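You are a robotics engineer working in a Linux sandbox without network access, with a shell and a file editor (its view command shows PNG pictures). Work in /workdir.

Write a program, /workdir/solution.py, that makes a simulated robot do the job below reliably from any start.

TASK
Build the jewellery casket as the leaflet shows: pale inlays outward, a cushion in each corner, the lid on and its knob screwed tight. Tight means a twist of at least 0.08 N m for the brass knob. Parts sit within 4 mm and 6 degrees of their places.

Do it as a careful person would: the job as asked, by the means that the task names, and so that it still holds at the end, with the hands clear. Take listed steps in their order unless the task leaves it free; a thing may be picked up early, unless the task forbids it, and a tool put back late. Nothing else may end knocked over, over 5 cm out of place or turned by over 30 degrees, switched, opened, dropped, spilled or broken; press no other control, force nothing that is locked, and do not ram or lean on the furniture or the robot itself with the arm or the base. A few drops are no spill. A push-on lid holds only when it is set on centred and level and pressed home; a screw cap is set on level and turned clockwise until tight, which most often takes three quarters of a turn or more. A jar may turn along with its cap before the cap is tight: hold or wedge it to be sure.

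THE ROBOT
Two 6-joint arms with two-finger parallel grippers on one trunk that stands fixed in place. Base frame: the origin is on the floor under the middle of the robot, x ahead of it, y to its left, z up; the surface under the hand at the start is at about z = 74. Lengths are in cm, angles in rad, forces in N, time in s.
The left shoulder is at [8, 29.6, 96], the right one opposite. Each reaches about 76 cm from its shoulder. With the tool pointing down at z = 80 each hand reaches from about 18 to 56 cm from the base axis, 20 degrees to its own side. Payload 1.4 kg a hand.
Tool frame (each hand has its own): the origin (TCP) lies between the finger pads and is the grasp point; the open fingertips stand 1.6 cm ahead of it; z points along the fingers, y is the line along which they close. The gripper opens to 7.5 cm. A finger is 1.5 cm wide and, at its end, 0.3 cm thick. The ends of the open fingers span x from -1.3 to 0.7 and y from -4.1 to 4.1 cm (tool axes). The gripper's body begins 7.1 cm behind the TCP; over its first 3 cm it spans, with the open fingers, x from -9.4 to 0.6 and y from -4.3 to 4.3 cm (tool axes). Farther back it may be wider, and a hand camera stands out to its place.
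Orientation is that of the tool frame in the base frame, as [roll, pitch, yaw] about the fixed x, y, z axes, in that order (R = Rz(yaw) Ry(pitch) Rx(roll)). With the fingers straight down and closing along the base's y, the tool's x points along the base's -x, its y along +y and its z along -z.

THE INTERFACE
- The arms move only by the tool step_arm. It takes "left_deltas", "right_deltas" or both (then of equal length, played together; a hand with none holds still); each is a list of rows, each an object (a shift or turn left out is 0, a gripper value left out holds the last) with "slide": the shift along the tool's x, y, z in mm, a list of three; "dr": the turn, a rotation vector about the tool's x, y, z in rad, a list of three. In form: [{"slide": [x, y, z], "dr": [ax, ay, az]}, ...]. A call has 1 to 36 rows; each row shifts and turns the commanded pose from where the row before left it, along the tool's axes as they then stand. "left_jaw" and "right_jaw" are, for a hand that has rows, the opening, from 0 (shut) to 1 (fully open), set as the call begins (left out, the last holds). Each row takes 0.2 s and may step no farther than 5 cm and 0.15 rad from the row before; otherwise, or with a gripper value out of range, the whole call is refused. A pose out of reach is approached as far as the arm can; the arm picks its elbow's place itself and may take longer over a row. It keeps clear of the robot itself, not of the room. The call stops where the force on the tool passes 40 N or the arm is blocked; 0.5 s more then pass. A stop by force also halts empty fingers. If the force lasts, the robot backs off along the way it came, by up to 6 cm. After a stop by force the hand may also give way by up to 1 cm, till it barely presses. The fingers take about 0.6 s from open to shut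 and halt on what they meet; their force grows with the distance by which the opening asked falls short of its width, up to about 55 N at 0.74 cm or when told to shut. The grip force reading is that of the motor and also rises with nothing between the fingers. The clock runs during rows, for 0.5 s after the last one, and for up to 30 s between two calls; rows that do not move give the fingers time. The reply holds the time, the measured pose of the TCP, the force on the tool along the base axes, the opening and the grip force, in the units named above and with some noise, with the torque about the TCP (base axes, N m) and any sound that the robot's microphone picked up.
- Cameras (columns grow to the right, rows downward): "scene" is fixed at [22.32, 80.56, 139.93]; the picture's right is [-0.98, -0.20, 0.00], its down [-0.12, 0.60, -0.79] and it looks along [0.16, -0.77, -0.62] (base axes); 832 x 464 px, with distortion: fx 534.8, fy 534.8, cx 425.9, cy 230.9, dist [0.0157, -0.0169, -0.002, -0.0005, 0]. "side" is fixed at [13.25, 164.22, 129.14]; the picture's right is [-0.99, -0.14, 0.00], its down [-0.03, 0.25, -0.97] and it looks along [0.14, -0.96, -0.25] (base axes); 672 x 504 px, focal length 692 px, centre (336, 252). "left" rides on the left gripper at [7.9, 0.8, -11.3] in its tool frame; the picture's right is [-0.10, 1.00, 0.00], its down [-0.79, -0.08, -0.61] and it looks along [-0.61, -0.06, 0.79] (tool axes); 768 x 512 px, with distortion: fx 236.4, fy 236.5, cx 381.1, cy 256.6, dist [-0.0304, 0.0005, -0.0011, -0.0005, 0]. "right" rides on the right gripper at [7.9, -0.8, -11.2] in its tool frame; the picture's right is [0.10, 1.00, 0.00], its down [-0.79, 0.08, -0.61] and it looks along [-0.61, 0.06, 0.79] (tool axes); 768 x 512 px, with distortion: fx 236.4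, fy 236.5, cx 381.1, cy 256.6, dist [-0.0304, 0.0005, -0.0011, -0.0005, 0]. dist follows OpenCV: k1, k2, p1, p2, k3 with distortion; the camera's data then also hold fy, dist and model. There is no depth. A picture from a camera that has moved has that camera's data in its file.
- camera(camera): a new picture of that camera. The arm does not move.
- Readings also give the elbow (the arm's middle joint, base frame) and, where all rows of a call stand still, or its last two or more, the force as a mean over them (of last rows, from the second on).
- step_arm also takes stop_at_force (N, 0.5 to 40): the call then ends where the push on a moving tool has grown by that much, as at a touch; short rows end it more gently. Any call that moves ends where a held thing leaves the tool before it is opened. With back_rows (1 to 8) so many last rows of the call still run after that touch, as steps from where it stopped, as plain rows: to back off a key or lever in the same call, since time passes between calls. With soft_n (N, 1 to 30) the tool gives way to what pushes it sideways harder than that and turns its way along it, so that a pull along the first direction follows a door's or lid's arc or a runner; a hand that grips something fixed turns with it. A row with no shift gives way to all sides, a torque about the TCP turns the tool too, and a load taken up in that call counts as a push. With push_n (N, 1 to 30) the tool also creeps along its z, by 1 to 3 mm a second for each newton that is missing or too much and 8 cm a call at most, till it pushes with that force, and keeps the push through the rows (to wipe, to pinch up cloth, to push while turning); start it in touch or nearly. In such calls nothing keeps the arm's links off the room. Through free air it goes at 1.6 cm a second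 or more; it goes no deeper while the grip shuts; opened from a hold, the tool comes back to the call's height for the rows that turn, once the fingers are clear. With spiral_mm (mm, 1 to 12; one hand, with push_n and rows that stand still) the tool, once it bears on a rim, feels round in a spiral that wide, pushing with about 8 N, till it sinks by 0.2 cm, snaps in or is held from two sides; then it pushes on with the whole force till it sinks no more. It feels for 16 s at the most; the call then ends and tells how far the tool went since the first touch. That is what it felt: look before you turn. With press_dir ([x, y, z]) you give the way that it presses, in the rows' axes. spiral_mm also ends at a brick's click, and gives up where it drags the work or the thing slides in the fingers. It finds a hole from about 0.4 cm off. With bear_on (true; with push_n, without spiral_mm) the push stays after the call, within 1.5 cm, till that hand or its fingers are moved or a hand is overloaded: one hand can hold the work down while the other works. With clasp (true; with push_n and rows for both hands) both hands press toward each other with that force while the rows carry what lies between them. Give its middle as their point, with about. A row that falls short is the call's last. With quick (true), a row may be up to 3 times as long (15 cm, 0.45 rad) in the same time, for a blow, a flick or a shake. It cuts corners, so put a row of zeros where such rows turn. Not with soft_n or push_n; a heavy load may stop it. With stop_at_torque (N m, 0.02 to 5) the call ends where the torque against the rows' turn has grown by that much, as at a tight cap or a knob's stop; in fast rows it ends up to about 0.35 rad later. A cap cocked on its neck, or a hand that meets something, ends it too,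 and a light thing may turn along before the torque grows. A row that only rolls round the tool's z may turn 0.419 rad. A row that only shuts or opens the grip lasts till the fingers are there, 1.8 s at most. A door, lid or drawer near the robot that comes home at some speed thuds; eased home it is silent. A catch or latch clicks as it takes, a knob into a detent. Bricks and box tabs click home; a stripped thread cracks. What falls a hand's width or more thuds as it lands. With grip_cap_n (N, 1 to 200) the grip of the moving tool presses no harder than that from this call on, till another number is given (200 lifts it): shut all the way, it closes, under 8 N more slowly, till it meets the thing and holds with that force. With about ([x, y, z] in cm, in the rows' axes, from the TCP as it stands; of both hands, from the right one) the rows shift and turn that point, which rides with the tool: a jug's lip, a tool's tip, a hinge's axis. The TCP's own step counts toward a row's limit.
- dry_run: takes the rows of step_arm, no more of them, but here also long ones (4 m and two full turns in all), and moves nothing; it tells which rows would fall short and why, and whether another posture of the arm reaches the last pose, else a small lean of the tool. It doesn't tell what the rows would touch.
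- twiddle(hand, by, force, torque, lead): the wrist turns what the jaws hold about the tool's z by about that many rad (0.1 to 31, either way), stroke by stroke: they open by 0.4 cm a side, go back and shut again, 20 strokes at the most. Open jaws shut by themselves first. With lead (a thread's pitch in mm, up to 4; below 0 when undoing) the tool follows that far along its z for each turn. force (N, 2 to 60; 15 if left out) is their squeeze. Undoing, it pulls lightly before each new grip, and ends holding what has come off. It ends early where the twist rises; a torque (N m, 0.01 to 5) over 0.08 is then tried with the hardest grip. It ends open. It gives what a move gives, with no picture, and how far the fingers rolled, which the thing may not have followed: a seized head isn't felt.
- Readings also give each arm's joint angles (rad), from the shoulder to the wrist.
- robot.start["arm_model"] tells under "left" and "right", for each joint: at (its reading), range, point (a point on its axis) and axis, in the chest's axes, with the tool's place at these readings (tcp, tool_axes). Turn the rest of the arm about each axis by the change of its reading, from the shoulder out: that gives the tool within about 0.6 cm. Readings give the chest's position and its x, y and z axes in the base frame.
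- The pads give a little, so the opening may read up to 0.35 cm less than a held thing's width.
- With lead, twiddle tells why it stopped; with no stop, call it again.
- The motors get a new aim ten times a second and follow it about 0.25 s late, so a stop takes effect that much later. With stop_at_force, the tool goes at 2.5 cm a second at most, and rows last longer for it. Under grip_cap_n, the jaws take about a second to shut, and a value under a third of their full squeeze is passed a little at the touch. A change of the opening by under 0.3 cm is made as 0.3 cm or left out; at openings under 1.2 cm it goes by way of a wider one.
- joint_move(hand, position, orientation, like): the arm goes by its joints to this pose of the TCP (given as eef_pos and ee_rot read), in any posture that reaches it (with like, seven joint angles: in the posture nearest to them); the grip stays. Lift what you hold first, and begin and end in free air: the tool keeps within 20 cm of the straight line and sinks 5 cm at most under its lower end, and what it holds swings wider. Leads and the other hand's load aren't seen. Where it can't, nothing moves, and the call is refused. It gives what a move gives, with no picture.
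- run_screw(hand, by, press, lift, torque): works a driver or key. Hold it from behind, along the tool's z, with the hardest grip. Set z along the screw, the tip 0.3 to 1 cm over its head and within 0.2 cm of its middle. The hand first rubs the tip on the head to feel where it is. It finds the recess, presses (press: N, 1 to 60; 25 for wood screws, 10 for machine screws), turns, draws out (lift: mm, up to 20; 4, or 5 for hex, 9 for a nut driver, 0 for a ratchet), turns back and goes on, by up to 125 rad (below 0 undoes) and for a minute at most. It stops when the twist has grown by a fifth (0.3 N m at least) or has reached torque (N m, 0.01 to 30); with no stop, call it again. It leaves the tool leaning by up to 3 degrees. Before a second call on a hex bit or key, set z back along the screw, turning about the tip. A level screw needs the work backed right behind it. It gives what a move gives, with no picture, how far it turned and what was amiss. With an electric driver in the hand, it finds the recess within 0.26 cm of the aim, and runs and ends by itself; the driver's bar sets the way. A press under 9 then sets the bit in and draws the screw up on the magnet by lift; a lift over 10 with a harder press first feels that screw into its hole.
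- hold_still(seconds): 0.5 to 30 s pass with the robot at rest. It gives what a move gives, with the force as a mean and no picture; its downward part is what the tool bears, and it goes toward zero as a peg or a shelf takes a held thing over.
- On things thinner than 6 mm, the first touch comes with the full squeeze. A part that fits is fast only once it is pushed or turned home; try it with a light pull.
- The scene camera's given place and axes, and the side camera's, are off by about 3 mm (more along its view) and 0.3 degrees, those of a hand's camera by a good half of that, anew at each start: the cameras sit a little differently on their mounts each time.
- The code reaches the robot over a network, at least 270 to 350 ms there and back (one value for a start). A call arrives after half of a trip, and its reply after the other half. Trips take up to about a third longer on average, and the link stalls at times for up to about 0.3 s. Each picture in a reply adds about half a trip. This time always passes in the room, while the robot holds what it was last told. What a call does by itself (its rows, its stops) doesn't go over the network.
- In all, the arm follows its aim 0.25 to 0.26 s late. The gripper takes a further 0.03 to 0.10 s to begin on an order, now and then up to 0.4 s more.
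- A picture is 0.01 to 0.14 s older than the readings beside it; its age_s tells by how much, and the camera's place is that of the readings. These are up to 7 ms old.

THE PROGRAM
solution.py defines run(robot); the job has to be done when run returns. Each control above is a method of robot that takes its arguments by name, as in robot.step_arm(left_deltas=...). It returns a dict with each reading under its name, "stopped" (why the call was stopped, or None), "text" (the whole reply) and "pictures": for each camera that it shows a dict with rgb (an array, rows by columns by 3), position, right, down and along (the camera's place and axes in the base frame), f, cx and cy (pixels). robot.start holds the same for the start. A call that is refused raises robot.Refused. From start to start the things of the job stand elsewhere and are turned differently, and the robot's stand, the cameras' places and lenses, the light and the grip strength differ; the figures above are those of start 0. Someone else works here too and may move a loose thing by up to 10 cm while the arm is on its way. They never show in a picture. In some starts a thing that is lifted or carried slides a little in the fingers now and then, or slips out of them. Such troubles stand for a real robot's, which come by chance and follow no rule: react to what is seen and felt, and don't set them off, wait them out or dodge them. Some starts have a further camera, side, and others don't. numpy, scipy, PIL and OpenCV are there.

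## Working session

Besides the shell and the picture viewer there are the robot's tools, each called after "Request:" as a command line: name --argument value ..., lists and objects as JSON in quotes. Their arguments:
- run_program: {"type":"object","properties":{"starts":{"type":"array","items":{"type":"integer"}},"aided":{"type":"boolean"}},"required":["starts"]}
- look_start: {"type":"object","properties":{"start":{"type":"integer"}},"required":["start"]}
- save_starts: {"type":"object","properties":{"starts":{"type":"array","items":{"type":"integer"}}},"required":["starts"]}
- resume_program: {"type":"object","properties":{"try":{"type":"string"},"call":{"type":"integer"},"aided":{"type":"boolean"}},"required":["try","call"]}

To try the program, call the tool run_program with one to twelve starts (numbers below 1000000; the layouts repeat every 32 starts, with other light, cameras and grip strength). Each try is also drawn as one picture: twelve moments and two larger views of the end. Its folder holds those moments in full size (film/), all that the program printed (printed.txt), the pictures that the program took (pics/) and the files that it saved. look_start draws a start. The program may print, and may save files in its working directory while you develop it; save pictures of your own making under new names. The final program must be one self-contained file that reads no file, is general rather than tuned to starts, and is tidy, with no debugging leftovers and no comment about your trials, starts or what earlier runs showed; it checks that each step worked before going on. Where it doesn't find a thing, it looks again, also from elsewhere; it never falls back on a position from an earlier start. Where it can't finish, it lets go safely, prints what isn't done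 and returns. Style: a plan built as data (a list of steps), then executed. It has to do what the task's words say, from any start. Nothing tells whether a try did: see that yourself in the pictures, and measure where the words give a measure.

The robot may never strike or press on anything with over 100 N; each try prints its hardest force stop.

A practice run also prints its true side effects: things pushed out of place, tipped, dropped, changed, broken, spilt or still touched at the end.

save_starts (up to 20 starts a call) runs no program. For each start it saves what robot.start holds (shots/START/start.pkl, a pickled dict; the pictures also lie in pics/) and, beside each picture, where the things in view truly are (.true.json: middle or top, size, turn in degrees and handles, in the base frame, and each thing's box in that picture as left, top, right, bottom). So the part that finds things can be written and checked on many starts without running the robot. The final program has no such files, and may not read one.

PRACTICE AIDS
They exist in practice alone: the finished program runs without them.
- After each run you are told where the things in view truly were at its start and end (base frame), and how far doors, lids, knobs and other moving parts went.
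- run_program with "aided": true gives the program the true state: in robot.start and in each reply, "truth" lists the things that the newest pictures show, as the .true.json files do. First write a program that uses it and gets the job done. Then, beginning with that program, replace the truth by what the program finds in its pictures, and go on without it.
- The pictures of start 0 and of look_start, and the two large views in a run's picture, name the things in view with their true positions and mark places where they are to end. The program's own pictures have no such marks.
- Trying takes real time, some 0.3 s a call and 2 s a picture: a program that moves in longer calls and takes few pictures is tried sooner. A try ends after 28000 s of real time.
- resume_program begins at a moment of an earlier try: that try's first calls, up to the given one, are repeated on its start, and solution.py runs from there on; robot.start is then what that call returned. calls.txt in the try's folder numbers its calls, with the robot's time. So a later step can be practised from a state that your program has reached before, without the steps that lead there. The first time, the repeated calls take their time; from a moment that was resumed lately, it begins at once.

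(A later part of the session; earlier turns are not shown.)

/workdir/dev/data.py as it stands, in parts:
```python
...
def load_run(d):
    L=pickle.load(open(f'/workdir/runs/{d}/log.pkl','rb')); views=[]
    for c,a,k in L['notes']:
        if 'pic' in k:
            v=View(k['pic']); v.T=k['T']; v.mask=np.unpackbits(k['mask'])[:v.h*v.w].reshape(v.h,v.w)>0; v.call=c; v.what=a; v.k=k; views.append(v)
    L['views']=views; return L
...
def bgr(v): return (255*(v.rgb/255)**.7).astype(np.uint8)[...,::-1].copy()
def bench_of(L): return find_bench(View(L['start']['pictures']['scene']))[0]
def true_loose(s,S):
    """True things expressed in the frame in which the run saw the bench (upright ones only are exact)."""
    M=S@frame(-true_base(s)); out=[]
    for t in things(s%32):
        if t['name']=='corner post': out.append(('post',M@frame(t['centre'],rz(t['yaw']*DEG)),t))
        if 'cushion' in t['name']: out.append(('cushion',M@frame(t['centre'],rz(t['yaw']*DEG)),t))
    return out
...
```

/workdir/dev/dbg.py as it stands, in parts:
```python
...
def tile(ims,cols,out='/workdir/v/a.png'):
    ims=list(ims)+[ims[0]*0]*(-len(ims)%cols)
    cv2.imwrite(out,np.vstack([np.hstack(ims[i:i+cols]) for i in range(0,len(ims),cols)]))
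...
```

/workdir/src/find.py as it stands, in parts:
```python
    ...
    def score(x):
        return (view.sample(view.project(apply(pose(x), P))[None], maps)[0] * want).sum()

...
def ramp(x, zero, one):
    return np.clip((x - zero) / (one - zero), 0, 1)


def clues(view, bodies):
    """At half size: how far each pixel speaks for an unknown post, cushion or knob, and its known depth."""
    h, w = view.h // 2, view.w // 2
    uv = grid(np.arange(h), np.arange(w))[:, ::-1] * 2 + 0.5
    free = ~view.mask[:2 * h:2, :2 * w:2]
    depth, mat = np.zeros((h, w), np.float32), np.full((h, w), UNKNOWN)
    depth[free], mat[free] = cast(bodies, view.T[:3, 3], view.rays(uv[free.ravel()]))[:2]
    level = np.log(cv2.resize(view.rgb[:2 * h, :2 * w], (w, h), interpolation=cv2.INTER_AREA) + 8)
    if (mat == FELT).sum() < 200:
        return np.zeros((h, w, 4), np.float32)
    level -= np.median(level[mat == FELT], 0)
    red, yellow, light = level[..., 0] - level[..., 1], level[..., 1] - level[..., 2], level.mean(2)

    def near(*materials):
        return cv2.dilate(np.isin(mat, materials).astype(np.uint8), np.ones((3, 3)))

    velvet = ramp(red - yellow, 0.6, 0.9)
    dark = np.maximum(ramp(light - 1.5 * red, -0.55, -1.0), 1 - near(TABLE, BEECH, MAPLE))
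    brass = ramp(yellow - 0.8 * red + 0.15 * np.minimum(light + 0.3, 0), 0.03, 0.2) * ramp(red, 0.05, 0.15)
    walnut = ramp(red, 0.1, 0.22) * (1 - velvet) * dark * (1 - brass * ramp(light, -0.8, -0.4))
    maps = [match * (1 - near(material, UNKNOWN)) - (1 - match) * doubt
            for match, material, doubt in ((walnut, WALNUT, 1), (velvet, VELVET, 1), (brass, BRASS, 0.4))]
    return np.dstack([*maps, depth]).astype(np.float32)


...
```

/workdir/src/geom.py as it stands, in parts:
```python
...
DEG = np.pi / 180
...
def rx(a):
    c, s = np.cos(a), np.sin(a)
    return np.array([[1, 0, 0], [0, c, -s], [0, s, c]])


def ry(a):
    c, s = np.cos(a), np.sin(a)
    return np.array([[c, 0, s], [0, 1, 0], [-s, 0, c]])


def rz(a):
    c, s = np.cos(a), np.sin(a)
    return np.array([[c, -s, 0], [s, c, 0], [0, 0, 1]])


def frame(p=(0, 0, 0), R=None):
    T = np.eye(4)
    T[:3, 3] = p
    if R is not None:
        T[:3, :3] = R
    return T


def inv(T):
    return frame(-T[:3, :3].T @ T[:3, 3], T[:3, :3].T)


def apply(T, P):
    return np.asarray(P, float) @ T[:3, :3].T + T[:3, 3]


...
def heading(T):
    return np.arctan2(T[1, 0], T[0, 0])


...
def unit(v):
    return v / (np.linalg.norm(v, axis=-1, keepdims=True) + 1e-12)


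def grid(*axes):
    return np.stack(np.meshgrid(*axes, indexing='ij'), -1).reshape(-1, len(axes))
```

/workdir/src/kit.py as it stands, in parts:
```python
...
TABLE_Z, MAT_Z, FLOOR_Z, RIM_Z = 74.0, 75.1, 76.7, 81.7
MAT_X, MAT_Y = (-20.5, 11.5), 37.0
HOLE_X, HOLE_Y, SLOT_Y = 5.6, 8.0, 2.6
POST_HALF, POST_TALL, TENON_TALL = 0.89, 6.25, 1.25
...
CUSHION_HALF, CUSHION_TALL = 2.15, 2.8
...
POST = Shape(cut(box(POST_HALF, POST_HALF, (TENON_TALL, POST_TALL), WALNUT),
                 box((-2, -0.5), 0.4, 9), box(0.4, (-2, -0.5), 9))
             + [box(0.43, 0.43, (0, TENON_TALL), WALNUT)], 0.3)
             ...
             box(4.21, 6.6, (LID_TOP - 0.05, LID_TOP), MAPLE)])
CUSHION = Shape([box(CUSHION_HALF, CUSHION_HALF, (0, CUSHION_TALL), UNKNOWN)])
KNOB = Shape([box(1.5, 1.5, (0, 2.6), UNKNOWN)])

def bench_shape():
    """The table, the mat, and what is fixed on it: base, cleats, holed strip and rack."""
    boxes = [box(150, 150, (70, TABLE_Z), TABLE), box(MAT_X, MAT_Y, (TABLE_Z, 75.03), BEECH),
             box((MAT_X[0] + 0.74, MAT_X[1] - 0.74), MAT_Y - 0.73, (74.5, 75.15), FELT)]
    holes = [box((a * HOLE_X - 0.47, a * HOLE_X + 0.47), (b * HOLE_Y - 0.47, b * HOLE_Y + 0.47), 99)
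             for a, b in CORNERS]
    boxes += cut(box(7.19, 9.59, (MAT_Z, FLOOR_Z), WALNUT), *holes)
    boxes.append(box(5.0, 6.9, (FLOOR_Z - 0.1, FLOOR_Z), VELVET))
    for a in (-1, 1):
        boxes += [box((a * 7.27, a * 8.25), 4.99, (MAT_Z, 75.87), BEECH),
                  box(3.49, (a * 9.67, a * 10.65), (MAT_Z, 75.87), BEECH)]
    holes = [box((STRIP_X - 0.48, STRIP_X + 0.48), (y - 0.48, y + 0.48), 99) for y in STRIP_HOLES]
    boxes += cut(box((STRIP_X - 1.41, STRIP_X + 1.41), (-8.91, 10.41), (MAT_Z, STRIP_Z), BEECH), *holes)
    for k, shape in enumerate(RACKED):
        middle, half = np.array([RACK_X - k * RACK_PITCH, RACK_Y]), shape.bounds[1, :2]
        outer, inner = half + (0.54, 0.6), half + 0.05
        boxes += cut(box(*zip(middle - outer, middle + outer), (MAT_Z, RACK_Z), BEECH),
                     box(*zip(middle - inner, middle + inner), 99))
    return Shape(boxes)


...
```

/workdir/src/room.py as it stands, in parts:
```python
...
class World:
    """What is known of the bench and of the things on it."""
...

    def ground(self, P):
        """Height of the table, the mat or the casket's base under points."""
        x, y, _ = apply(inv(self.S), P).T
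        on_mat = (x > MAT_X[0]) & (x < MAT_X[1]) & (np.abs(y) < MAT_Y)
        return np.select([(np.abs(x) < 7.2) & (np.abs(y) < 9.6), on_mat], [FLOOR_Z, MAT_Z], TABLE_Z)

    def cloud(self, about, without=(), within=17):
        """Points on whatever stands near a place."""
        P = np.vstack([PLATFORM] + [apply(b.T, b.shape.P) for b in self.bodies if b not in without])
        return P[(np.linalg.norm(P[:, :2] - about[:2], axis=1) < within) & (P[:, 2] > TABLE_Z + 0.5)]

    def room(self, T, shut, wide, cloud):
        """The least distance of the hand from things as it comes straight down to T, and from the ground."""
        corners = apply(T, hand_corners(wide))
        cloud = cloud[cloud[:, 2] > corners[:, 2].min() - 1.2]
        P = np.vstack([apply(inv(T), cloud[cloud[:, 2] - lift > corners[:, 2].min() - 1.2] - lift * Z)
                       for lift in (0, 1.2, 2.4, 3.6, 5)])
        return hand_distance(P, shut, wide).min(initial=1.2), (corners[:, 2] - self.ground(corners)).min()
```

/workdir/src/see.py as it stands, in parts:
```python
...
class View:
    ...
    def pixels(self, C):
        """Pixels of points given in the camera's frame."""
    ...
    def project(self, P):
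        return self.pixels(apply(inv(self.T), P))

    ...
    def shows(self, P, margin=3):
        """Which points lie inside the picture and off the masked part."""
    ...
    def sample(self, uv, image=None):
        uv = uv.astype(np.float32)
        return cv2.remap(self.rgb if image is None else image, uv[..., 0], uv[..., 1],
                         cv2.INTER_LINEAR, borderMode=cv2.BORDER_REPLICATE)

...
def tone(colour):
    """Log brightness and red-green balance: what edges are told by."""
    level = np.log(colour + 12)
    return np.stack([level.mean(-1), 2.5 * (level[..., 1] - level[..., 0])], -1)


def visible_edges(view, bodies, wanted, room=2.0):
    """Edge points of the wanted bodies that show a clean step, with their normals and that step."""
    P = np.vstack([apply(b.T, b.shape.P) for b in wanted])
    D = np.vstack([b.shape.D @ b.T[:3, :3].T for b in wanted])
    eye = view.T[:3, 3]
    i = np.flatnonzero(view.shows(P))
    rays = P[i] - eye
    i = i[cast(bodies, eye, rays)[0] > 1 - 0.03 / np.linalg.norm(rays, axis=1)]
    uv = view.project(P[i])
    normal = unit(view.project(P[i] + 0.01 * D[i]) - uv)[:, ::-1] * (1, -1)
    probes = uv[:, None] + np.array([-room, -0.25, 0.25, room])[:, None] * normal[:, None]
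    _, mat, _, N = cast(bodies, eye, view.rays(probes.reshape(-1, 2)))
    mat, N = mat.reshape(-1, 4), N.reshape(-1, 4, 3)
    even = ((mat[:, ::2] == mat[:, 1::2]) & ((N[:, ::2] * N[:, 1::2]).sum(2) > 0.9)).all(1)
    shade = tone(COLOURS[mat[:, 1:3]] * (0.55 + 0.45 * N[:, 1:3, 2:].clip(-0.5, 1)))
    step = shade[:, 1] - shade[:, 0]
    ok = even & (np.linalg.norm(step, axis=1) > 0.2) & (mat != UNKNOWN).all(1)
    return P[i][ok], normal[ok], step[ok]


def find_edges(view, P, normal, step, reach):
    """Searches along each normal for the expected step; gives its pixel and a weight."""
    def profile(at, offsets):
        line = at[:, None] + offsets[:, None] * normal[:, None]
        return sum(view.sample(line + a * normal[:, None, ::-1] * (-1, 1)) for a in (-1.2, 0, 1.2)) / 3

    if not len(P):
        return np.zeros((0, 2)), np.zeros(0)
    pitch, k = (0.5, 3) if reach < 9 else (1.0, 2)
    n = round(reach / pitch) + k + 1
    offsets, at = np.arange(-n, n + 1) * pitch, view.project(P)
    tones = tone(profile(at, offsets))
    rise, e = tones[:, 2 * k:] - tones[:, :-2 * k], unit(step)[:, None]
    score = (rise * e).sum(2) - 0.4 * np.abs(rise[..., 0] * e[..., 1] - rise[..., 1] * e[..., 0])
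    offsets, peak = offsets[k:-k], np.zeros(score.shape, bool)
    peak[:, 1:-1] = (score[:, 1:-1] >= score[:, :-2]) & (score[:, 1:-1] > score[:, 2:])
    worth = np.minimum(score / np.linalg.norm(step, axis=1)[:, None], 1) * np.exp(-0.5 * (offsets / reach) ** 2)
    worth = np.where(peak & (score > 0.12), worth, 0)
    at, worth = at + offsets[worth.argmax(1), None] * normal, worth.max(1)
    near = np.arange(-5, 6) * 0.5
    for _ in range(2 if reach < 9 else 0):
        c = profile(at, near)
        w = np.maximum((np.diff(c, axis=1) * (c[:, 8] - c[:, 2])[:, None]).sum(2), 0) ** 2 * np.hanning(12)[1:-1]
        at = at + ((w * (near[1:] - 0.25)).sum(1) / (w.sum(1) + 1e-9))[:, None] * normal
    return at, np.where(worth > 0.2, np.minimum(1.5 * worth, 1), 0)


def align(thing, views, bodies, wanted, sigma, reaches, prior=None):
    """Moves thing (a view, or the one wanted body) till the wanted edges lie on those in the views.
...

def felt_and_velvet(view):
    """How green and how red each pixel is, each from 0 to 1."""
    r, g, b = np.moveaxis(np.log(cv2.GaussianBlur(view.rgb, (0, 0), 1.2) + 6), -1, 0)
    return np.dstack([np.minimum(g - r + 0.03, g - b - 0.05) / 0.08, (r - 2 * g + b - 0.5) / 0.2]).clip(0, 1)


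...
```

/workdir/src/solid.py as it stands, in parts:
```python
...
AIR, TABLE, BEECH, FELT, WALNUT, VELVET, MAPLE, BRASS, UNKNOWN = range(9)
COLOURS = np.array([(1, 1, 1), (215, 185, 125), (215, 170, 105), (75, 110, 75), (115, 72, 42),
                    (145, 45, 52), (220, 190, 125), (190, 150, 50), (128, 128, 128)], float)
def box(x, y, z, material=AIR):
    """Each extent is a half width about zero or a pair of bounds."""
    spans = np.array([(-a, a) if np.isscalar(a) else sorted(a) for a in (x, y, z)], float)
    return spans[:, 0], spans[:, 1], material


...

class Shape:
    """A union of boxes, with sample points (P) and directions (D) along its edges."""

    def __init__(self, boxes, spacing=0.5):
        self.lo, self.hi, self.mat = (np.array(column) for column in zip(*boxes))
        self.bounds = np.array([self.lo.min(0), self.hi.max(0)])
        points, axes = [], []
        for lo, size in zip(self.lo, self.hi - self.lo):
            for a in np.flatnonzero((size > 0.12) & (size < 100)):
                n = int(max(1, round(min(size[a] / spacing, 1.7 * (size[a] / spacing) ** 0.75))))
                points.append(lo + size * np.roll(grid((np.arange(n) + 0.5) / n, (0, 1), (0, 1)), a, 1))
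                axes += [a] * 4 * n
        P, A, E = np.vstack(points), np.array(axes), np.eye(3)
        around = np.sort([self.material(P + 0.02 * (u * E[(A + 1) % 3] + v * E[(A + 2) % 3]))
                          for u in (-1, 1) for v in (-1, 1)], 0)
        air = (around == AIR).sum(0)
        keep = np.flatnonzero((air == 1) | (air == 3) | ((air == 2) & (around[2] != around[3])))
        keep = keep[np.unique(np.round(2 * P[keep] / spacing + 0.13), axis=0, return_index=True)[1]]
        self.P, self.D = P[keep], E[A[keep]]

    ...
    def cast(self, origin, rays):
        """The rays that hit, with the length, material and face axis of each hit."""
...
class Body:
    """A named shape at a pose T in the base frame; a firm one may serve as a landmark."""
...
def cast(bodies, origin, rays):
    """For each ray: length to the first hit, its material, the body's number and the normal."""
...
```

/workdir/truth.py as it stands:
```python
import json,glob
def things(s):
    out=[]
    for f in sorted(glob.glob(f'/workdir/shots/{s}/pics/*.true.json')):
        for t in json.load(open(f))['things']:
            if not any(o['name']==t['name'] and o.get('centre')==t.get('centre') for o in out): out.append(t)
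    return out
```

View /workdir/v/a.png

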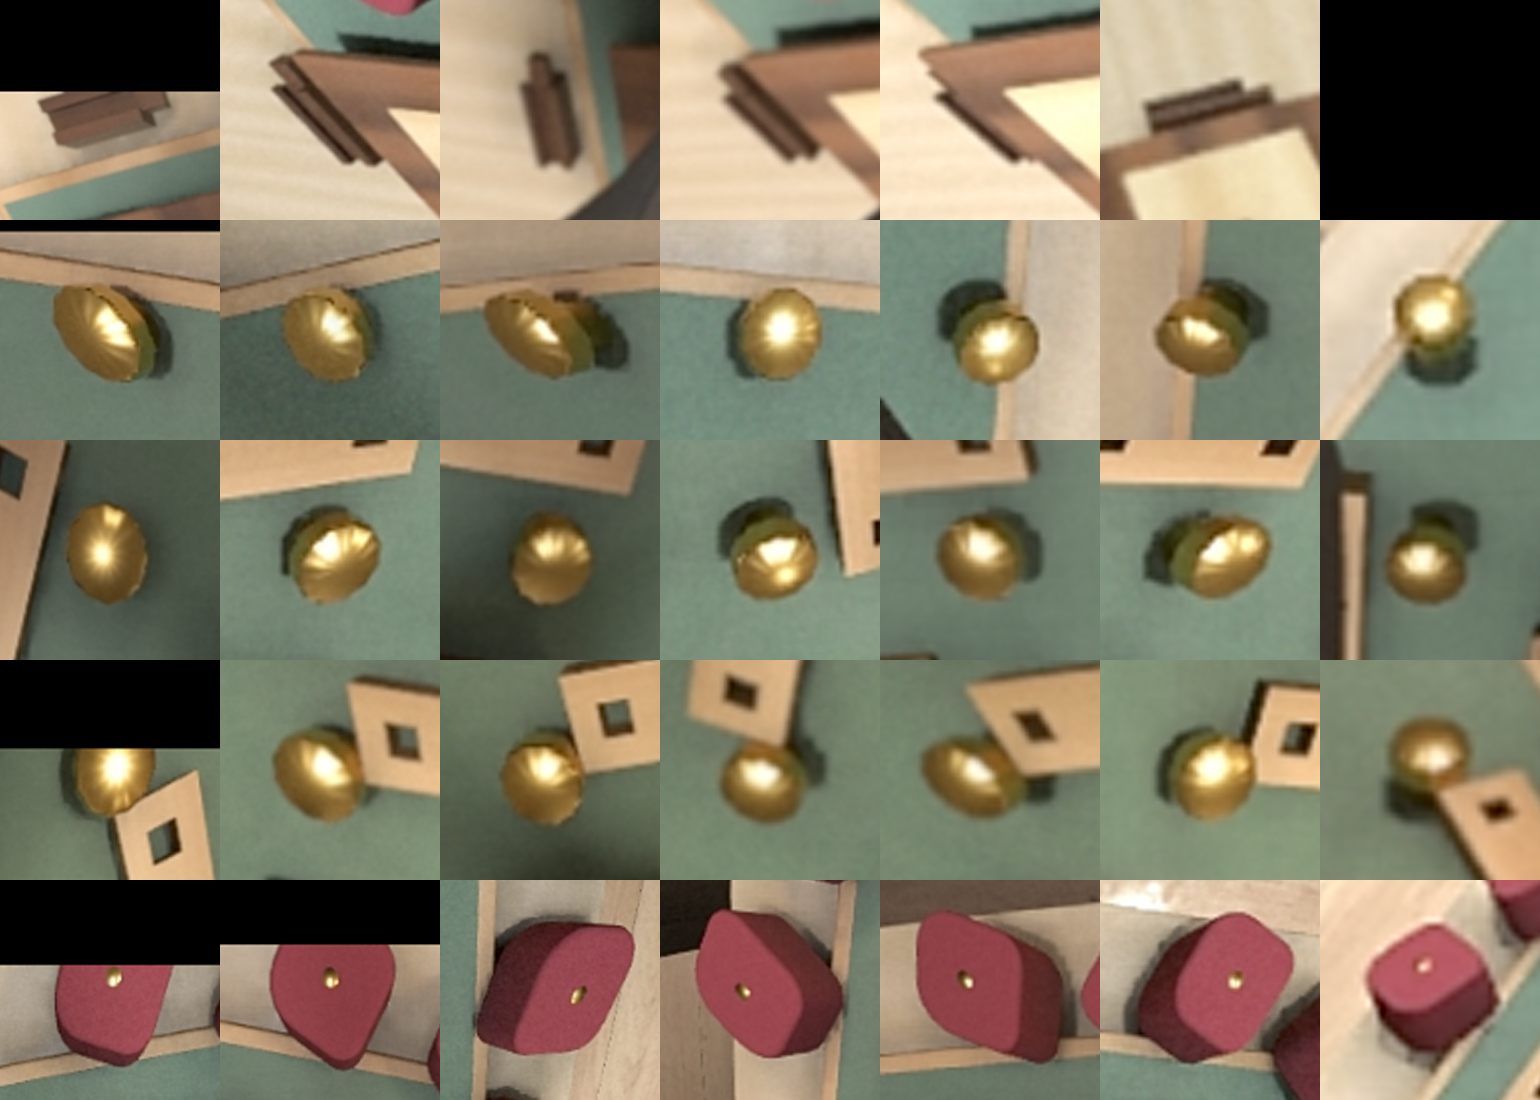

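```bash
cd /workdir && python - <<'E'
p='/workdir/src/solid.py'; s=open(p).read()
s=s.replace('''    """A union of boxes, with sample points (P) and directions (D) along its edges."""

    def __init__(self, boxes, spacing=0.5):
''','''    """A union of boxes, with sample points (P) and directions (D) along its edges.

    A round thing also has a skin: points on its surface, whose outline is what pictures show of it.
    """

    def __init__(self, boxes, spacing=0.5, skin=None):
        self.skin = skin
''').replace("self.P, self.D = P[keep], E[A[keep]]","self.P, self.D = (P[keep], E[A[keep]]) if skin is None else (skin, None)")
s=s.replace('''class Shape:''','''def turned(profile, squareness=2.):
    """Points on rings (radius, height) about z; they are circles, or rounded squares if squarer."""
    way = np.stack([f(np.arange(40) * np.pi / 20) for f in (np.cos, np.sin)], 1)
    way /= np.linalg.norm(way, squareness, axis=1)[:, None]
    return np.vstack([np.c_[radius * way, np.full(40, z)] for radius, z in profile])


class Shape:''')
open(p,'w').write(s)
p='/workdir/src/kit.py'; s=open(p).read()
a=s.index("CUSHION = Shape"); b=s.index("\n\ndef bench_shape")
s=s[:a]+'''CUSHION = Shape([box(*half, (0, CUSHION_TALL), VELVET) for half in ((2.15, 1.1), (1.1, 2.15), (1.85, 1.85))],
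                skin=turned([(CUSHION_HALF, 0), (CUSHION_HALF, CUSHION_TALL)], 4))
KNOB = Shape([box(*half, (0.9, 2.0), BRASS) for half in ((1.25, 0.6), (0.6, 1.25), (1.0, 1.0))],
             skin=turned([(1.3, 1.2), (1.3, 1.7), (0.8, 2.0)]))
# The leaflet has its origin in the middle of its lower edge and leans back toward +x.
LEAFLET = Shape([box((0, 0.3), 21.2, (0, 30.5), UNKNOWN)], 0.2)
LEAFLET_LEAN = 28 * DEG
'''+s[b:]
s=s.replace("boxes = [box(150, 150, (70, TABLE_Z), TABLE), box(","boxes = [box((TABLE_EDGE, 150), 150, (70, TABLE_Z), TABLE), box(").replace("MAT_X, MAT_Y = (-20.5, 11.5), 37.0","TABLE_EDGE, MAT_X, MAT_Y = -24.7, (-20.5, 11.5), 37.0")
s=s.replace("np.flatnonzero((size > 0.12) & (size < 100))","XX")
open(p,'w').write(s)

p='/workdir/src/see.py'; s=open(p).read()
a=s.index("def visible_edges"); b=s.index("def find_edges")
s=s[:a]+'''def outline(view, P):
    """Evenly spread points and directions along the outline that a convex skin has in a view."""
    P = P[cv2.convexHull(view.project(P).astype(np.float32), returnPoints=False)[:, 0]]
    D = np.roll(P, -1, 0) - P
    ends = np.r_[0, np.cumsum(np.linalg.norm(D, axis=1))]
    at = np.interp(np.arange(0.15, ends[-1], 0.3), ends, np.arange(len(ends)))
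    i = at.astype(int)
    return P[i] + (at - i)[:, None] * D[i], unit(D[i])


def visible_edges(view, bodies, wanted, room=2.0):
    """Edge points of the wanted bodies that show a clean step, with their normals and that step."""
    rounded = wanted[0].shape.skin is not None
    if rounded:
        P, D = outline(view, apply(wanted[0].T, wanted[0].shape.skin))
        bodies = [b for b in bodies if b is not wanted[0]]
    else:
        P = np.vstack([apply(b.T, b.shape.P) for b in wanted])
        D = np.vstack([b.shape.D @ b.T[:3, :3].T for b in wanted])
    eye = view.T[:3, 3]
    i = np.flatnonzero(view.shows(P))
    rays = P[i] - eye
    i = i[cast(bodies, eye, rays)[0] > 1 - (0.3 if rounded else 0.03) / np.linalg.norm(rays, axis=1)]
    uv = view.project(P[i])
    normal = unit(view.project(P[i] + 0.01 * D[i]) - uv)[:, ::-1] * (1, -1)
    probes = uv[:, None] + np.array([-room, -0.25, 0.25, room])[:, None] * normal[:, None]
    _, mat, _, N = cast(bodies, eye, view.rays(probes.reshape(-1, 2)))
    mat, N = mat.reshape(-1, 4), N.reshape(-1, 4, 3)
    if rounded:
        mat[:, :2], N[:, :2] = wanted[0].shape.mat[0], 0.5 * Z
    even = ((mat[:, ::2] == mat[:, 1::2]) & (np.abs(N[:, ::2] - N[:, 1::2]).sum(2) < 0.3)).all(1)
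    shade = tone(COLOURS[mat[:, 1:3]] * (0.55 + 0.45 * N[:, 1:3, 2:].clip(-0.5, 1)))
    step = shade[:, 1] - shade[:, 0]
    ok = even & (np.linalg.norm(step, axis=1) > 0.2) & (mat != UNKNOWN).all(1)
    return P[i][ok], normal[ok], step[ok]


'''+s[b:]
s=s.replace('''def felt_and_velvet''','''def agreement(body, views, bodies):
    """How many more of a body's edge points the views bear out than not."""
    total = 0
    for view in views:
        P, normal, step = visible_edges(view, bodies, [body], 1.5)
        if len(P):
            line = view.project(P)[:, None] + np.array([-2, -1.5, -1, 1, 1.5, 2])[:, None] * normal[:, None]
            tones = tone(view.sample(line))
            rise = ((tones[:, 3:] - tones[:, :3]) * unit(step)[:, None]).sum(2).max(1)
            total += (np.clip(rise / (0.6 * np.linalg.norm(step, axis=1)), -0.3, 1) - 0.45).sum()
    return total


def felt_and_velvet''')
open(p,'w').write(s)

p='/workdir/src/find.py'; s=open(p).read()
s=s[:s.index("def clues")]+'''def ground(S, P):
    """Height of the table, the mat or the casket's base under points."""
    x, y, _ = apply(inv(S), P).T
    on_mat = (x > MAT_X[0]) & (x < MAT_X[1]) & (np.abs(y) < MAT_Y)
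    return np.select([(np.abs(x) < 7.2) & (np.abs(y) < 9.6), on_mat], [FLOOR_Z, MAT_Z], TABLE_Z)


def clues(view, bodies):
    """At half size: how far each pixel speaks for an unknown post, cushion, knob or paper, and its known depth."""
    h, w = view.h // 2, view.w // 2
    uv = grid(np.arange(h), np.arange(w))[:, ::-1] * 2 + 0.5
    free = ~view.mask[:2 * h:2, :2 * w:2]
    depth, mat = np.zeros((h, w), np.float32), np.full((h, w), UNKNOWN)
    depth[free], mat[free] = cast(bodies, view.T[:3, 3], view.rays(uv[free.ravel()]))[:2]
    level = np.log(cv2.resize(view.rgb[:2 * h, :2 * w], (w, h), interpolation=cv2.INTER_AREA) + 8)
    if (mat == FELT).sum() < 200:
        return np.zeros((h, w, 5), np.float32)
    level -= np.median(level[mat == FELT], 0)
    red, yellow, light = level[..., 0] - level[..., 1], level[..., 1] - level[..., 2], level.mean(2)

    def near(*materials):
        return cv2.dilate(np.isin(mat, materials).astype(np.uint8), np.ones((3, 3)))

    velvet = ramp(red - yellow, 0.6, 0.9)
    dark = np.maximum(ramp(light - 1.5 * red, -0.45, -0.85), 1 - near(TABLE, BEECH, MAPLE))
    brass = ramp(yellow - 0.8 * red + 0.15 * np.minimum(light + 0.3, 0), 0.03, 0.2) * ramp(red, 0.05, 0.15)
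    walnut = ramp(red, 0.1, 0.22) * (1 - velvet) * dark * (1 - brass * ramp(light, -0.8, -0.4))
    paper = ramp(yellow + red, 0.2, 0.08) * ramp(red, 0.05, 0.1) * ramp(light, -0.6, -0.3)
    maps = [match * (1 - near(material, UNKNOWN)) - (1 - match) * doubt for match, material, doubt
            in ((walnut, WALNUT, 1), (velvet, VELVET, 1), (brass, BRASS, 0.4), (paper, UNKNOWN, 1))]
    return np.dstack([*maps, depth]).astype(np.float32)


def support(sights, P, kind):
    """From -1 to 1: how well the views agree that the points are filled by that kind of thing."""
    flat, total, weight = P.reshape(-1, 3), 0, 0.8
    for view, maps in sights:
        C = apply(inv(view.T), flat)
        u, v = np.round((view.pixels(C).T - 0.5) / 2).astype(int)
        inside = (u >= 0) & (v >= 0) & (u < maps.shape[1]) & (v < maps.shape[0]) & (np.abs(C[:, 0]) < 2 * C[:, 2])
        found = maps[v * inside, u * inside]
        seen = inside & (found[:, -1] > C[:, 2] - 0.3)
        total, weight = total + found[:, kind] * seen, weight + seen * np.maximum(np.abs(found[:, kind]), 0.3)
    return (total / weight).reshape(P.shape[:-1])


def find_leaflet(S, views, bodies):
    """The leaflet, where its lower part shows as paper against the table."""
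    sights = [(view, clues(view, bodies)) for view in views]
    sheet = grid((0,), np.arange(-20, 21, 2.), (0.4, 1, 2, 4, 7, 10))

    def pose(x):
        return S @ frame((x[0], x[1], TABLE_Z), rz(x[2]) @ ry(LEAFLET_LEAN))

    def best_of(options):
        return options[support(sights, np.array([apply(pose(x), points) for x in options]), 3).dot(weight).argmax()]

    around = np.vstack([grid((0,), (-23, -22, 22, 23), (0.4, 1, 2, 4, 7, 10)),
                        grid((-1, -2), np.arange(-20, 21, 2.), (0,)) @ ry(LEAFLET_LEAN)])
    points, weight = np.vstack([sheet, around]), np.r_[np.ones(len(sheet)), -np.ones(len(around))]
    best = best_of(grid(np.arange(12, 40, 1.5), np.arange(-45, 46, 4.), np.arange(-0.6, 0.61, 0.12)))
    for step in (1, 0.4):
        best = best_of(best + grid(*[np.arange(-3, 4) * step * scale for scale in (0.6, 1.2, 0.03)]))
    return Body('leaflet', LEAFLET, pose(best))


def candidates(S, sights, name):
    """Yields the likeliest poses of unknown things of that name, each with a score."""
    xs, ys = np.arange(TABLE_EDGE, 24, 0.3), np.arange(-48, 48, 0.3)
    P = apply(S, grid(xs, ys, (0,)))
    P[:, 2] = ground(S, P)
    P, around = P.reshape(len(xs), len(ys), 3), grid(*[np.arange(-14, 15) * 0.3] * 2)

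    def layer(kind, *heights):
        return np.mean([support(sights, P + z * Z, kind) for z in heights], 0).astype(np.float32)

    def mean(image, inside):
        return cv2.filter2D(image, -1, (inside / inside.sum()).reshape(29, 29), borderType=cv2.BORDER_CONSTANT)

    def blob(image, distance, inner, outer):
        return mean(image, distance < inner) - mean(image.clip(0), np.abs(distance - outer) < 0.3)

    radius = np.linalg.norm(around, axis=1)
    if name == 'post':
        low, high = layer(0, 0.7, 1.2), layer(0, 4, 5.5)
        options = [(blob(np.minimum(layer(0, 1.6, 2.6), high), radius, 0.5, 2.0), np.eye(4))]
        for yaw in np.arange(12) * np.pi / 12:
            along, across = np.abs(around @ rz(yaw)[:2, :2]).T
            distance = np.hypot(np.maximum(along - 2, 0), across)
            options.append((blob(low, distance, 0.5, 1.8) - mean(high.clip(0), distance < 0.5),
                            frame(POST_HALF * Z, rz(yaw) @ ry(np.pi / 2)) @ frame(-3.3 * Z)))
    elif name == 'cushion':
        options = [(blob(layer(1, 0.8, 2), radius, 2, 3.6), np.eye(4))]
    else:
        options = [(blob(layer(2, 1.2, 1.7), radius, 1.2, 2.4), np.eye(4))]
    scores = np.array([score for score, _ in options])
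    while scores.max() > 0.05:
        k, i, j = np.unravel_index(scores.argmax(), scores.shape)
        yield frame(P[i, j], S[:3, :3]) @ options[k][1], scores.max()
        reach = {'post': 3.4 if k else 2, 'cushion': 3.8, 'knob': 2.5}[name]
        scores[:, np.linalg.norm(P - P[i, j], axis=2) < reach] = 0


def upright(T):
    return T[2, 2] > 0.9


def refine(body, views, bodies, fresh):
    """Fits a loose thing to the views; gives by how much it beats the same thing turned about."""
    views = [view for view in views if view.shows(apply(body.T, grid(*body.shape.bounds.T))).any()]
    if not views:
        return 0
    start, post = body.T, body.name == 'post'
    lean = {'post': 0.004, 'cushion': 0.25, 'knob': 0.02}[body.name]
    sigma = [0.4, 0.4, 0.4 if body.name == 'cushion' else 0.03, lean, lean, 0.3]
    starts = [start @ frame(R=rz(a)) for a in ((0, 0.4, 0.8, 1.2) if fresh and body.name != 'knob' else (0,))]
    if post and not upright(start):
        sigma, starts = [0.3, 0.3, 0.5, 0.12, 0.12, 0.05], [start, start @ frame(6.6 * Z, rx(np.pi))][:1 + fresh]

    def fitted(T, reaches):
        body.T = T
        align(body, views, bodies, [body], sigma, reaches)
        return agreement(body, views, bodies), body.T

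    tries = [fitted(T, (8, 4, 2) if fresh else (5, 2)) for T in starts]
    if post:
        tries = [(0, T @ frame(R=rz(k * np.pi / 2))) for k in range(4)
                 for _, T in sorted(tries, key=lambda t: -t[0])[:1 if upright(start) else 2]]
        tries = [fitted(T, (2,)) for _, T in tries]
    tries.sort(key=lambda t: -t[0])
    body.T = tries[0][1]
    return tries[0][0] - (tries[1][0] if post else 0)
'''
open(p,'w').write(s)
p='/workdir/src/room.py'; s=open(p).read()
a=s.index("    def ground(self, P):"); b=s.index("    def cloud(")
s=s[:a]+s[b:]; s=s.replace("self.ground(corners)","ground(self.S, corners)"); open(p,'w').write(s)
E
cat > t4.py <<'E'
import sys; sys.path.insert(0,'dev')
from data import *
from itertools import islice
ims=[]
for d in sys.argv[1:]:
    s=int(d.split('start')[1]); L=load_run(d); S=bench_of(L); W=World(S); t=time.time(); V=L['views']
    lf=find_leaflet(S,V,W.bodies); W.bodies.append(lf); sights=[(v,clues(v,W.bodies)) for v in V]; tr=true_loose(s,S)
    print('==',d,'leaflet',(inv(S)@lf.T)[:2,3],round(heading(lf.T)/DEG),round(time.time()-t,1))
    for name,shape,n in(('cushion',CUSHION,4),('post',POST,4),('knob',KNOB,1)):
        c=list(islice(candidates(S,sights,name),n+1)); bs=[Body(name,shape,T) for T,_ in c[:n]]; W.bodies+=bs; line=f'{name} {np.array([x for _,x in c])}'
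        for b in bs:
            m=refine(b,V,W.bodies,True); mid=apply(b.T,(0,0,3.125 if name=='post' else 1.4))
            if name=='knob': line+=f' {(inv(S)@b.T)[:3,3]} {m:.0f}'; continue
            k,T,tt=min([x for x in tr if x[0]==name],key=lambda x:np.linalg.norm(x[1][:3,3]-mid)); per=360 if name=='post' else 90
            line+=f" | {np.linalg.norm(mid-T[:3,3])*10:.1f}mm y{((heading(b.T)-heading(T))/DEG+per/2)%per-per/2:.0f} t{np.arccos(b.T[2,2].clip(-1,1))/DEG:.0f}/{tt['tilt']} m{m:.0f}"
        print(line)
    im=bgr(V[0]); 
    for p in V[0].project(apply(lf.T,lf.shape.P)): cv2.circle(im,tuple(p.astype(int)),1,(0,0,255),-1)
    ims.append(cv2.resize(im,(416,232),interpolation=cv2.INTER_AREA))
tile(ims,4)
E
python t4.py 010_start2 010_start7 010_start21 010_start27 009_start6 009_start9 010_start24 010_start14
```

```text
== 010_start2 leaflet [31.8  -2.68] 0 6.0
cushion [0.85  0.848 0.832 0.783] | 0.5mm y0 t3/0 m193 | 2.6mm y-11 t9/27 m108 | 2.0mm y3 t8/17 m102 | 2.0mm y14 t10/24 m67
post [0.894 0.868 0.843 0.797 0.554] | 0.2mm y-0 t0/0 m19 | 0.1mm y0 t0/0 m15 | 0.2mm y0 t0/0 m15 | 0.6mm y0 t0/0 m2
knob [0.577] [-18.941 -16.173  75.108] 44
== 010_start7 leaflet [18.9 -3.8] 3 6.1
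cushion [0.851 0.842 0.764 0.601] | 1.0mm y0 t3/0 m161 | 1.0mm y-1 t6/0 m169 | 2.1mm y3 t13/17 m87 | 0.9mm y-2 t3/0 m153
post [0.779 0.72  0.71  0.399 0.383] | 0.3mm y0 t0/0 m14 | 0.2mm y-0 t0/0 m30 | 0.6mm y0 t90/90 m23 | 0.4mm y-1 t0/0 m8
knob [0.54] [-11.992   8.296  75.105] 38
== 010_start21 leaflet [19.14  0.92] 0 6.1
cushion [0.858 0.856 0.849 0.776] | 2.3mm y3 t12/20 m141 | 0.8mm y2 t3/0 m170 | 1.2mm y0 t3/0 m194 | 5.2mm y7 t12/28 m72
post [0.799 0.794 0.701 0.448 0.417] | 0.2mm y-2 t0/0 m12 | 1.1mm y-175 t90/90 m1 | 0.2mm y0 t0/0 m27 | 314.6mm y-77 t92/90 m4
knob [0.603] [-19.713 -30.172  75.106] 37
== 010_start27 leaflet [18.36  0.2 ] -4 6.0
cushion [0.849 0.845 0.839 0.771] | 1.4mm y-3 t4/0 m142 | 1.7mm y1 t4/0 m172 | 1.4mm y1 t2/0 m150 | 1.0mm y0 t6/0 m126
post [0.897 0.724 0.693 0.5   0.415] | 0.7mm y-2 t0/0 m0 | 0.6mm y-5 t91/90 m5 | 0.3mm y-92 t0/0 m6 | 247.3mm y29 t95/0 m2
knob [0.372] [-23.222 -28.592  74.007] 25
== 009_start6 leaflet [19.14  0.2 ] -7 6.0
cushion [0.855 0.816 0.813 0.812] | 2.0mm y-12 t9/27 m103 | 2.2mm y-0 t10/15 m127 | 1.1mm y2 t11/16 m132 | 1.4mm y2 t1/0 m141
post [0.864 0.738 0.729 0.689 0.499] | 0.5mm y-87 t0/0 m6 | 1.8mm y-83 t88/84 m6 | 0.2mm y-1 t0/0 m30 | 0.3mm y-0 t0/0 m12
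knob [0.456] [-14.188 -10.267  75.106] 45
== 009_start9 leaflet [16.14  0.92] -1 5.1
cushion [0.856 0.846 0.83  0.759] | 0.7mm y-4 t5/0 m209 | 0.8mm y-3 t2/0 m174 | 3.0mm y-4 t3/17 m100 | 1.5mm y2 t1/0 m106
post [0.787 0.636 0.521 0.32  0.309] | 0.1mm y0 t0/0 m10 | 0.4mm y-1 t0/0 m22 | 0.9mm y-1 t0/0 m1 | 38.4mm y-84 t89/0 m2
knob [0.478] [-21.21  -36.6    74.003] 28
== 010_start24 leaflet [19.86  4.2 ] -13 6.1
cushion [0.761 0.749 0.649 0.539] | 2.1mm y3 t2/0 m87 | 2.4mm y-2 t4/0 m73 | 0.9mm y1 t3/0 m71 | 5.3mm y-8 t13/25 m8
post [0.834 0.722 0.656 0.547 0.482] | 0.4mm y-1 t0/0 m22 | 0.1mm y0 t0/0 m18 | 0.1mm y-0 t0/0 m20 | 270.6mm y-152 t0/0 m0
knob [0.332] [ -9.614 -12.935  75.105] 42
== 010_start14 leaflet [19.26 -2.12] -2 5.9
cushion [0.847 0.628 0.546 0.526] | 4.6mm y-24 t8/31 m107 | 1.4mm y4 t3/0 m147 | 1.0mm y-4 t4/0 m106 | 3.1mm y-22 t5/32 m43
post [0.83  0.792 0.676 0.544 0.373] | 0.3mm y-1 t0/0 m15 | 0.2mm y1 t0/0 m4 | 0.2mm y0 t0/0 m18 | 4.1mm y-87 t0/0 m27
knob [0.409 0.13 ] [11.55  -6.897 75.106] 34
```

View /workdir/v/a.png

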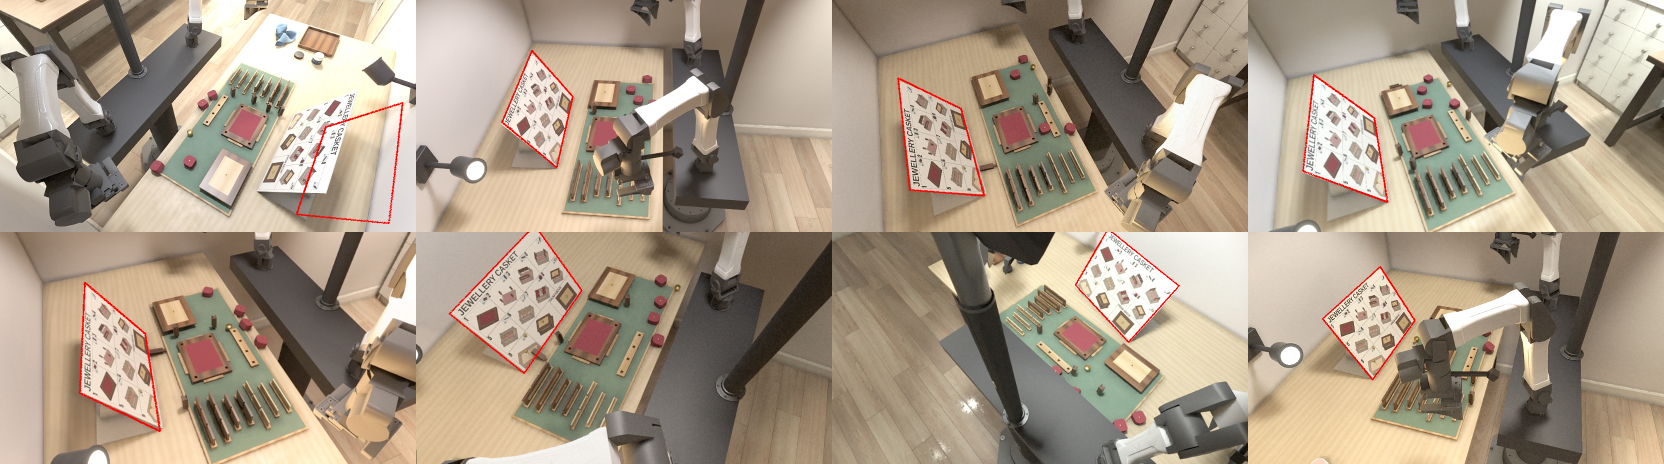

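```bash
cd /workdir && python - <<'E'
p='/workdir/src/find.py'; s=open(p).read()
s=s.replace("1 - near(TABLE, BEECH, MAPLE))","1 - near(TABLE, BEECH, MAPLE, UNKNOWN))")
s=s.replace("walnut = ramp(red, 0.1, 0.22) * (1 - velvet) * dark * (1 - brass * ramp(light, -0.8, -0.4))",
 "walnut = ramp(red, 0.1, 0.22) * ramp(red + yellow, 0.1, 0.25) * (1 - velvet) * dark\n    walnut *= 1 - brass * ramp(light, -0.8, -0.4)")
s=s.replace("match * (1 - near(material, UNKNOWN)) -","match * (1 - near(material)) * (1 - 0.4 * near(UNKNOWN)) -")
s=s.replace("best_of(grid(np.arange(12, 40, 1.5), np.arange(-45, 46, 4.), np.arange(-0.6, 0.61, 0.12)))","best_of(grid(np.arange(13, 28, 1.), np.arange(-21, 22, 3.), np.arange(-0.4, 0.41, 0.05)))")
s=s.replace("np.arange(TABLE_EDGE, 24, 0.3)","np.arange(TABLE_EDGE + 0.5, 24, 0.3)")
open(p,'w').write(s)
E
cat > t5.py <<'E'
import sys; sys.path.insert(0,'dev')
from data import *
from scipy.optimize import least_squares
data=[]
for d in ['010_start2','010_start7','010_start21','010_start27','009_start6','009_start9']:
    s=int(d.split('start')[1]); L=load_run(d); S=bench_of(L); W=World(S)
    cs=[(Body('cushion',CUSHION,T@frame(-1.4*Z)),t) for k,T,t in true_loose(s,S) if k=='cushion']; W.bodies+=[c for c,_ in cs]
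    for c,t in cs:
        if t['tilt']==0:
            for v in L['views'][1:]:
                if np.linalg.norm(v.T[:3,3]-c.T[:3,3])<34:
                    P,n,st=visible_edges(v,W.bodies,[c]); 
                    if len(P)>20:
                        at,w=find_edges(v,P,n,st,4); data.append((v,c.T,n[w>.5],at[w>.5]))
def skin(x): return turned([(x[0]-x[2],0),(x[0],x[3]),(x[0],x[4]-x[3]),(x[0]-x[5],x[4])],x[1])
def res(x):
    sk=skin([x[0],x[1],x[2],.3,x[3],x[4]])
    return np.concatenate([((v.project(apply(T,sk))@n.T).max(0)-(at*n).sum(1))*apply(inv(v.T),T[:3,3])[2]/v.f[0] for v,T,n,at in data])
r=least_squares(res,[2.15,4,.1,2.8,.1],loss='soft_l1',f_scale=.03,diff_step=1e-3); print(len(data),r.x,np.std(res([2.15,4,0,2.8,0])),np.median(abs(r.fun)),np.median(abs(res([2.15,4,0,2.8,0]))))
# knob
data=[]
for d,p in [('010_start2',(-18.94,-16.17,75.1)),('010_start7',(-11.99,8.3,75.1)),('010_start21',(-19.71,-30.17,75.1)),('009_start6',(-14.19,-10.27,75.1)),('010_start24',(-9.61,-12.93,75.1))]:
    L=load_run(d); S=bench_of(L); W=World(S); c=Body('knob',KNOB,S@frame(p)); W.bodies.append(c); D=[]
    for v in L['views'][1:]:
        P,n,st=visible_edges(v,W.bodies,[c])
        if len(P)>10 and np.linalg.norm(v.T[:3,3]-c.T[:3,3])<40:
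            at,w=find_edges(v,P,n,st,4); D.append((v,n[w>.4],at[w>.4]))
    def res(x):
        sk=turned([(x[2],x[3]),(x[2],x[4])])+(x[0],x[1],0)
        return np.concatenate([((v.project(apply(c.T,sk))@n.T).max(0)-(at*n).sum(1))*apply(inv(v.T),c.T[:3,3])[2]/v.f[0] for v,n,at in D])
    r=least_squares(res,[0.01,0.01,1.3,1.2,1.7],loss='soft_l1',f_scale=.03,diff_step=1e-2); print(len(D),r.x,np.median(abs(r.fun)))
E
python t5.py
```

```text
20 [2.189 3.318 0.118 2.871 0.183] 0.09244416976108741 0.04499883643652348 0.06368685429875448
5 [-0.056  0.049  1.188  1.207  2.283] 0.03898254436843184
6 [-0.034  0.072  1.198  1.582  2.291] 0.044416768698341214
3 [-0.046  0.072  1.215  1.344  2.266] 0.024353403828896933
6 [-0.115  0.174  1.208  1.863  2.263] 0.03288439793796549
5 [-0.089  0.12   1.224  2.087  2.217] 0.02704450446827625
```

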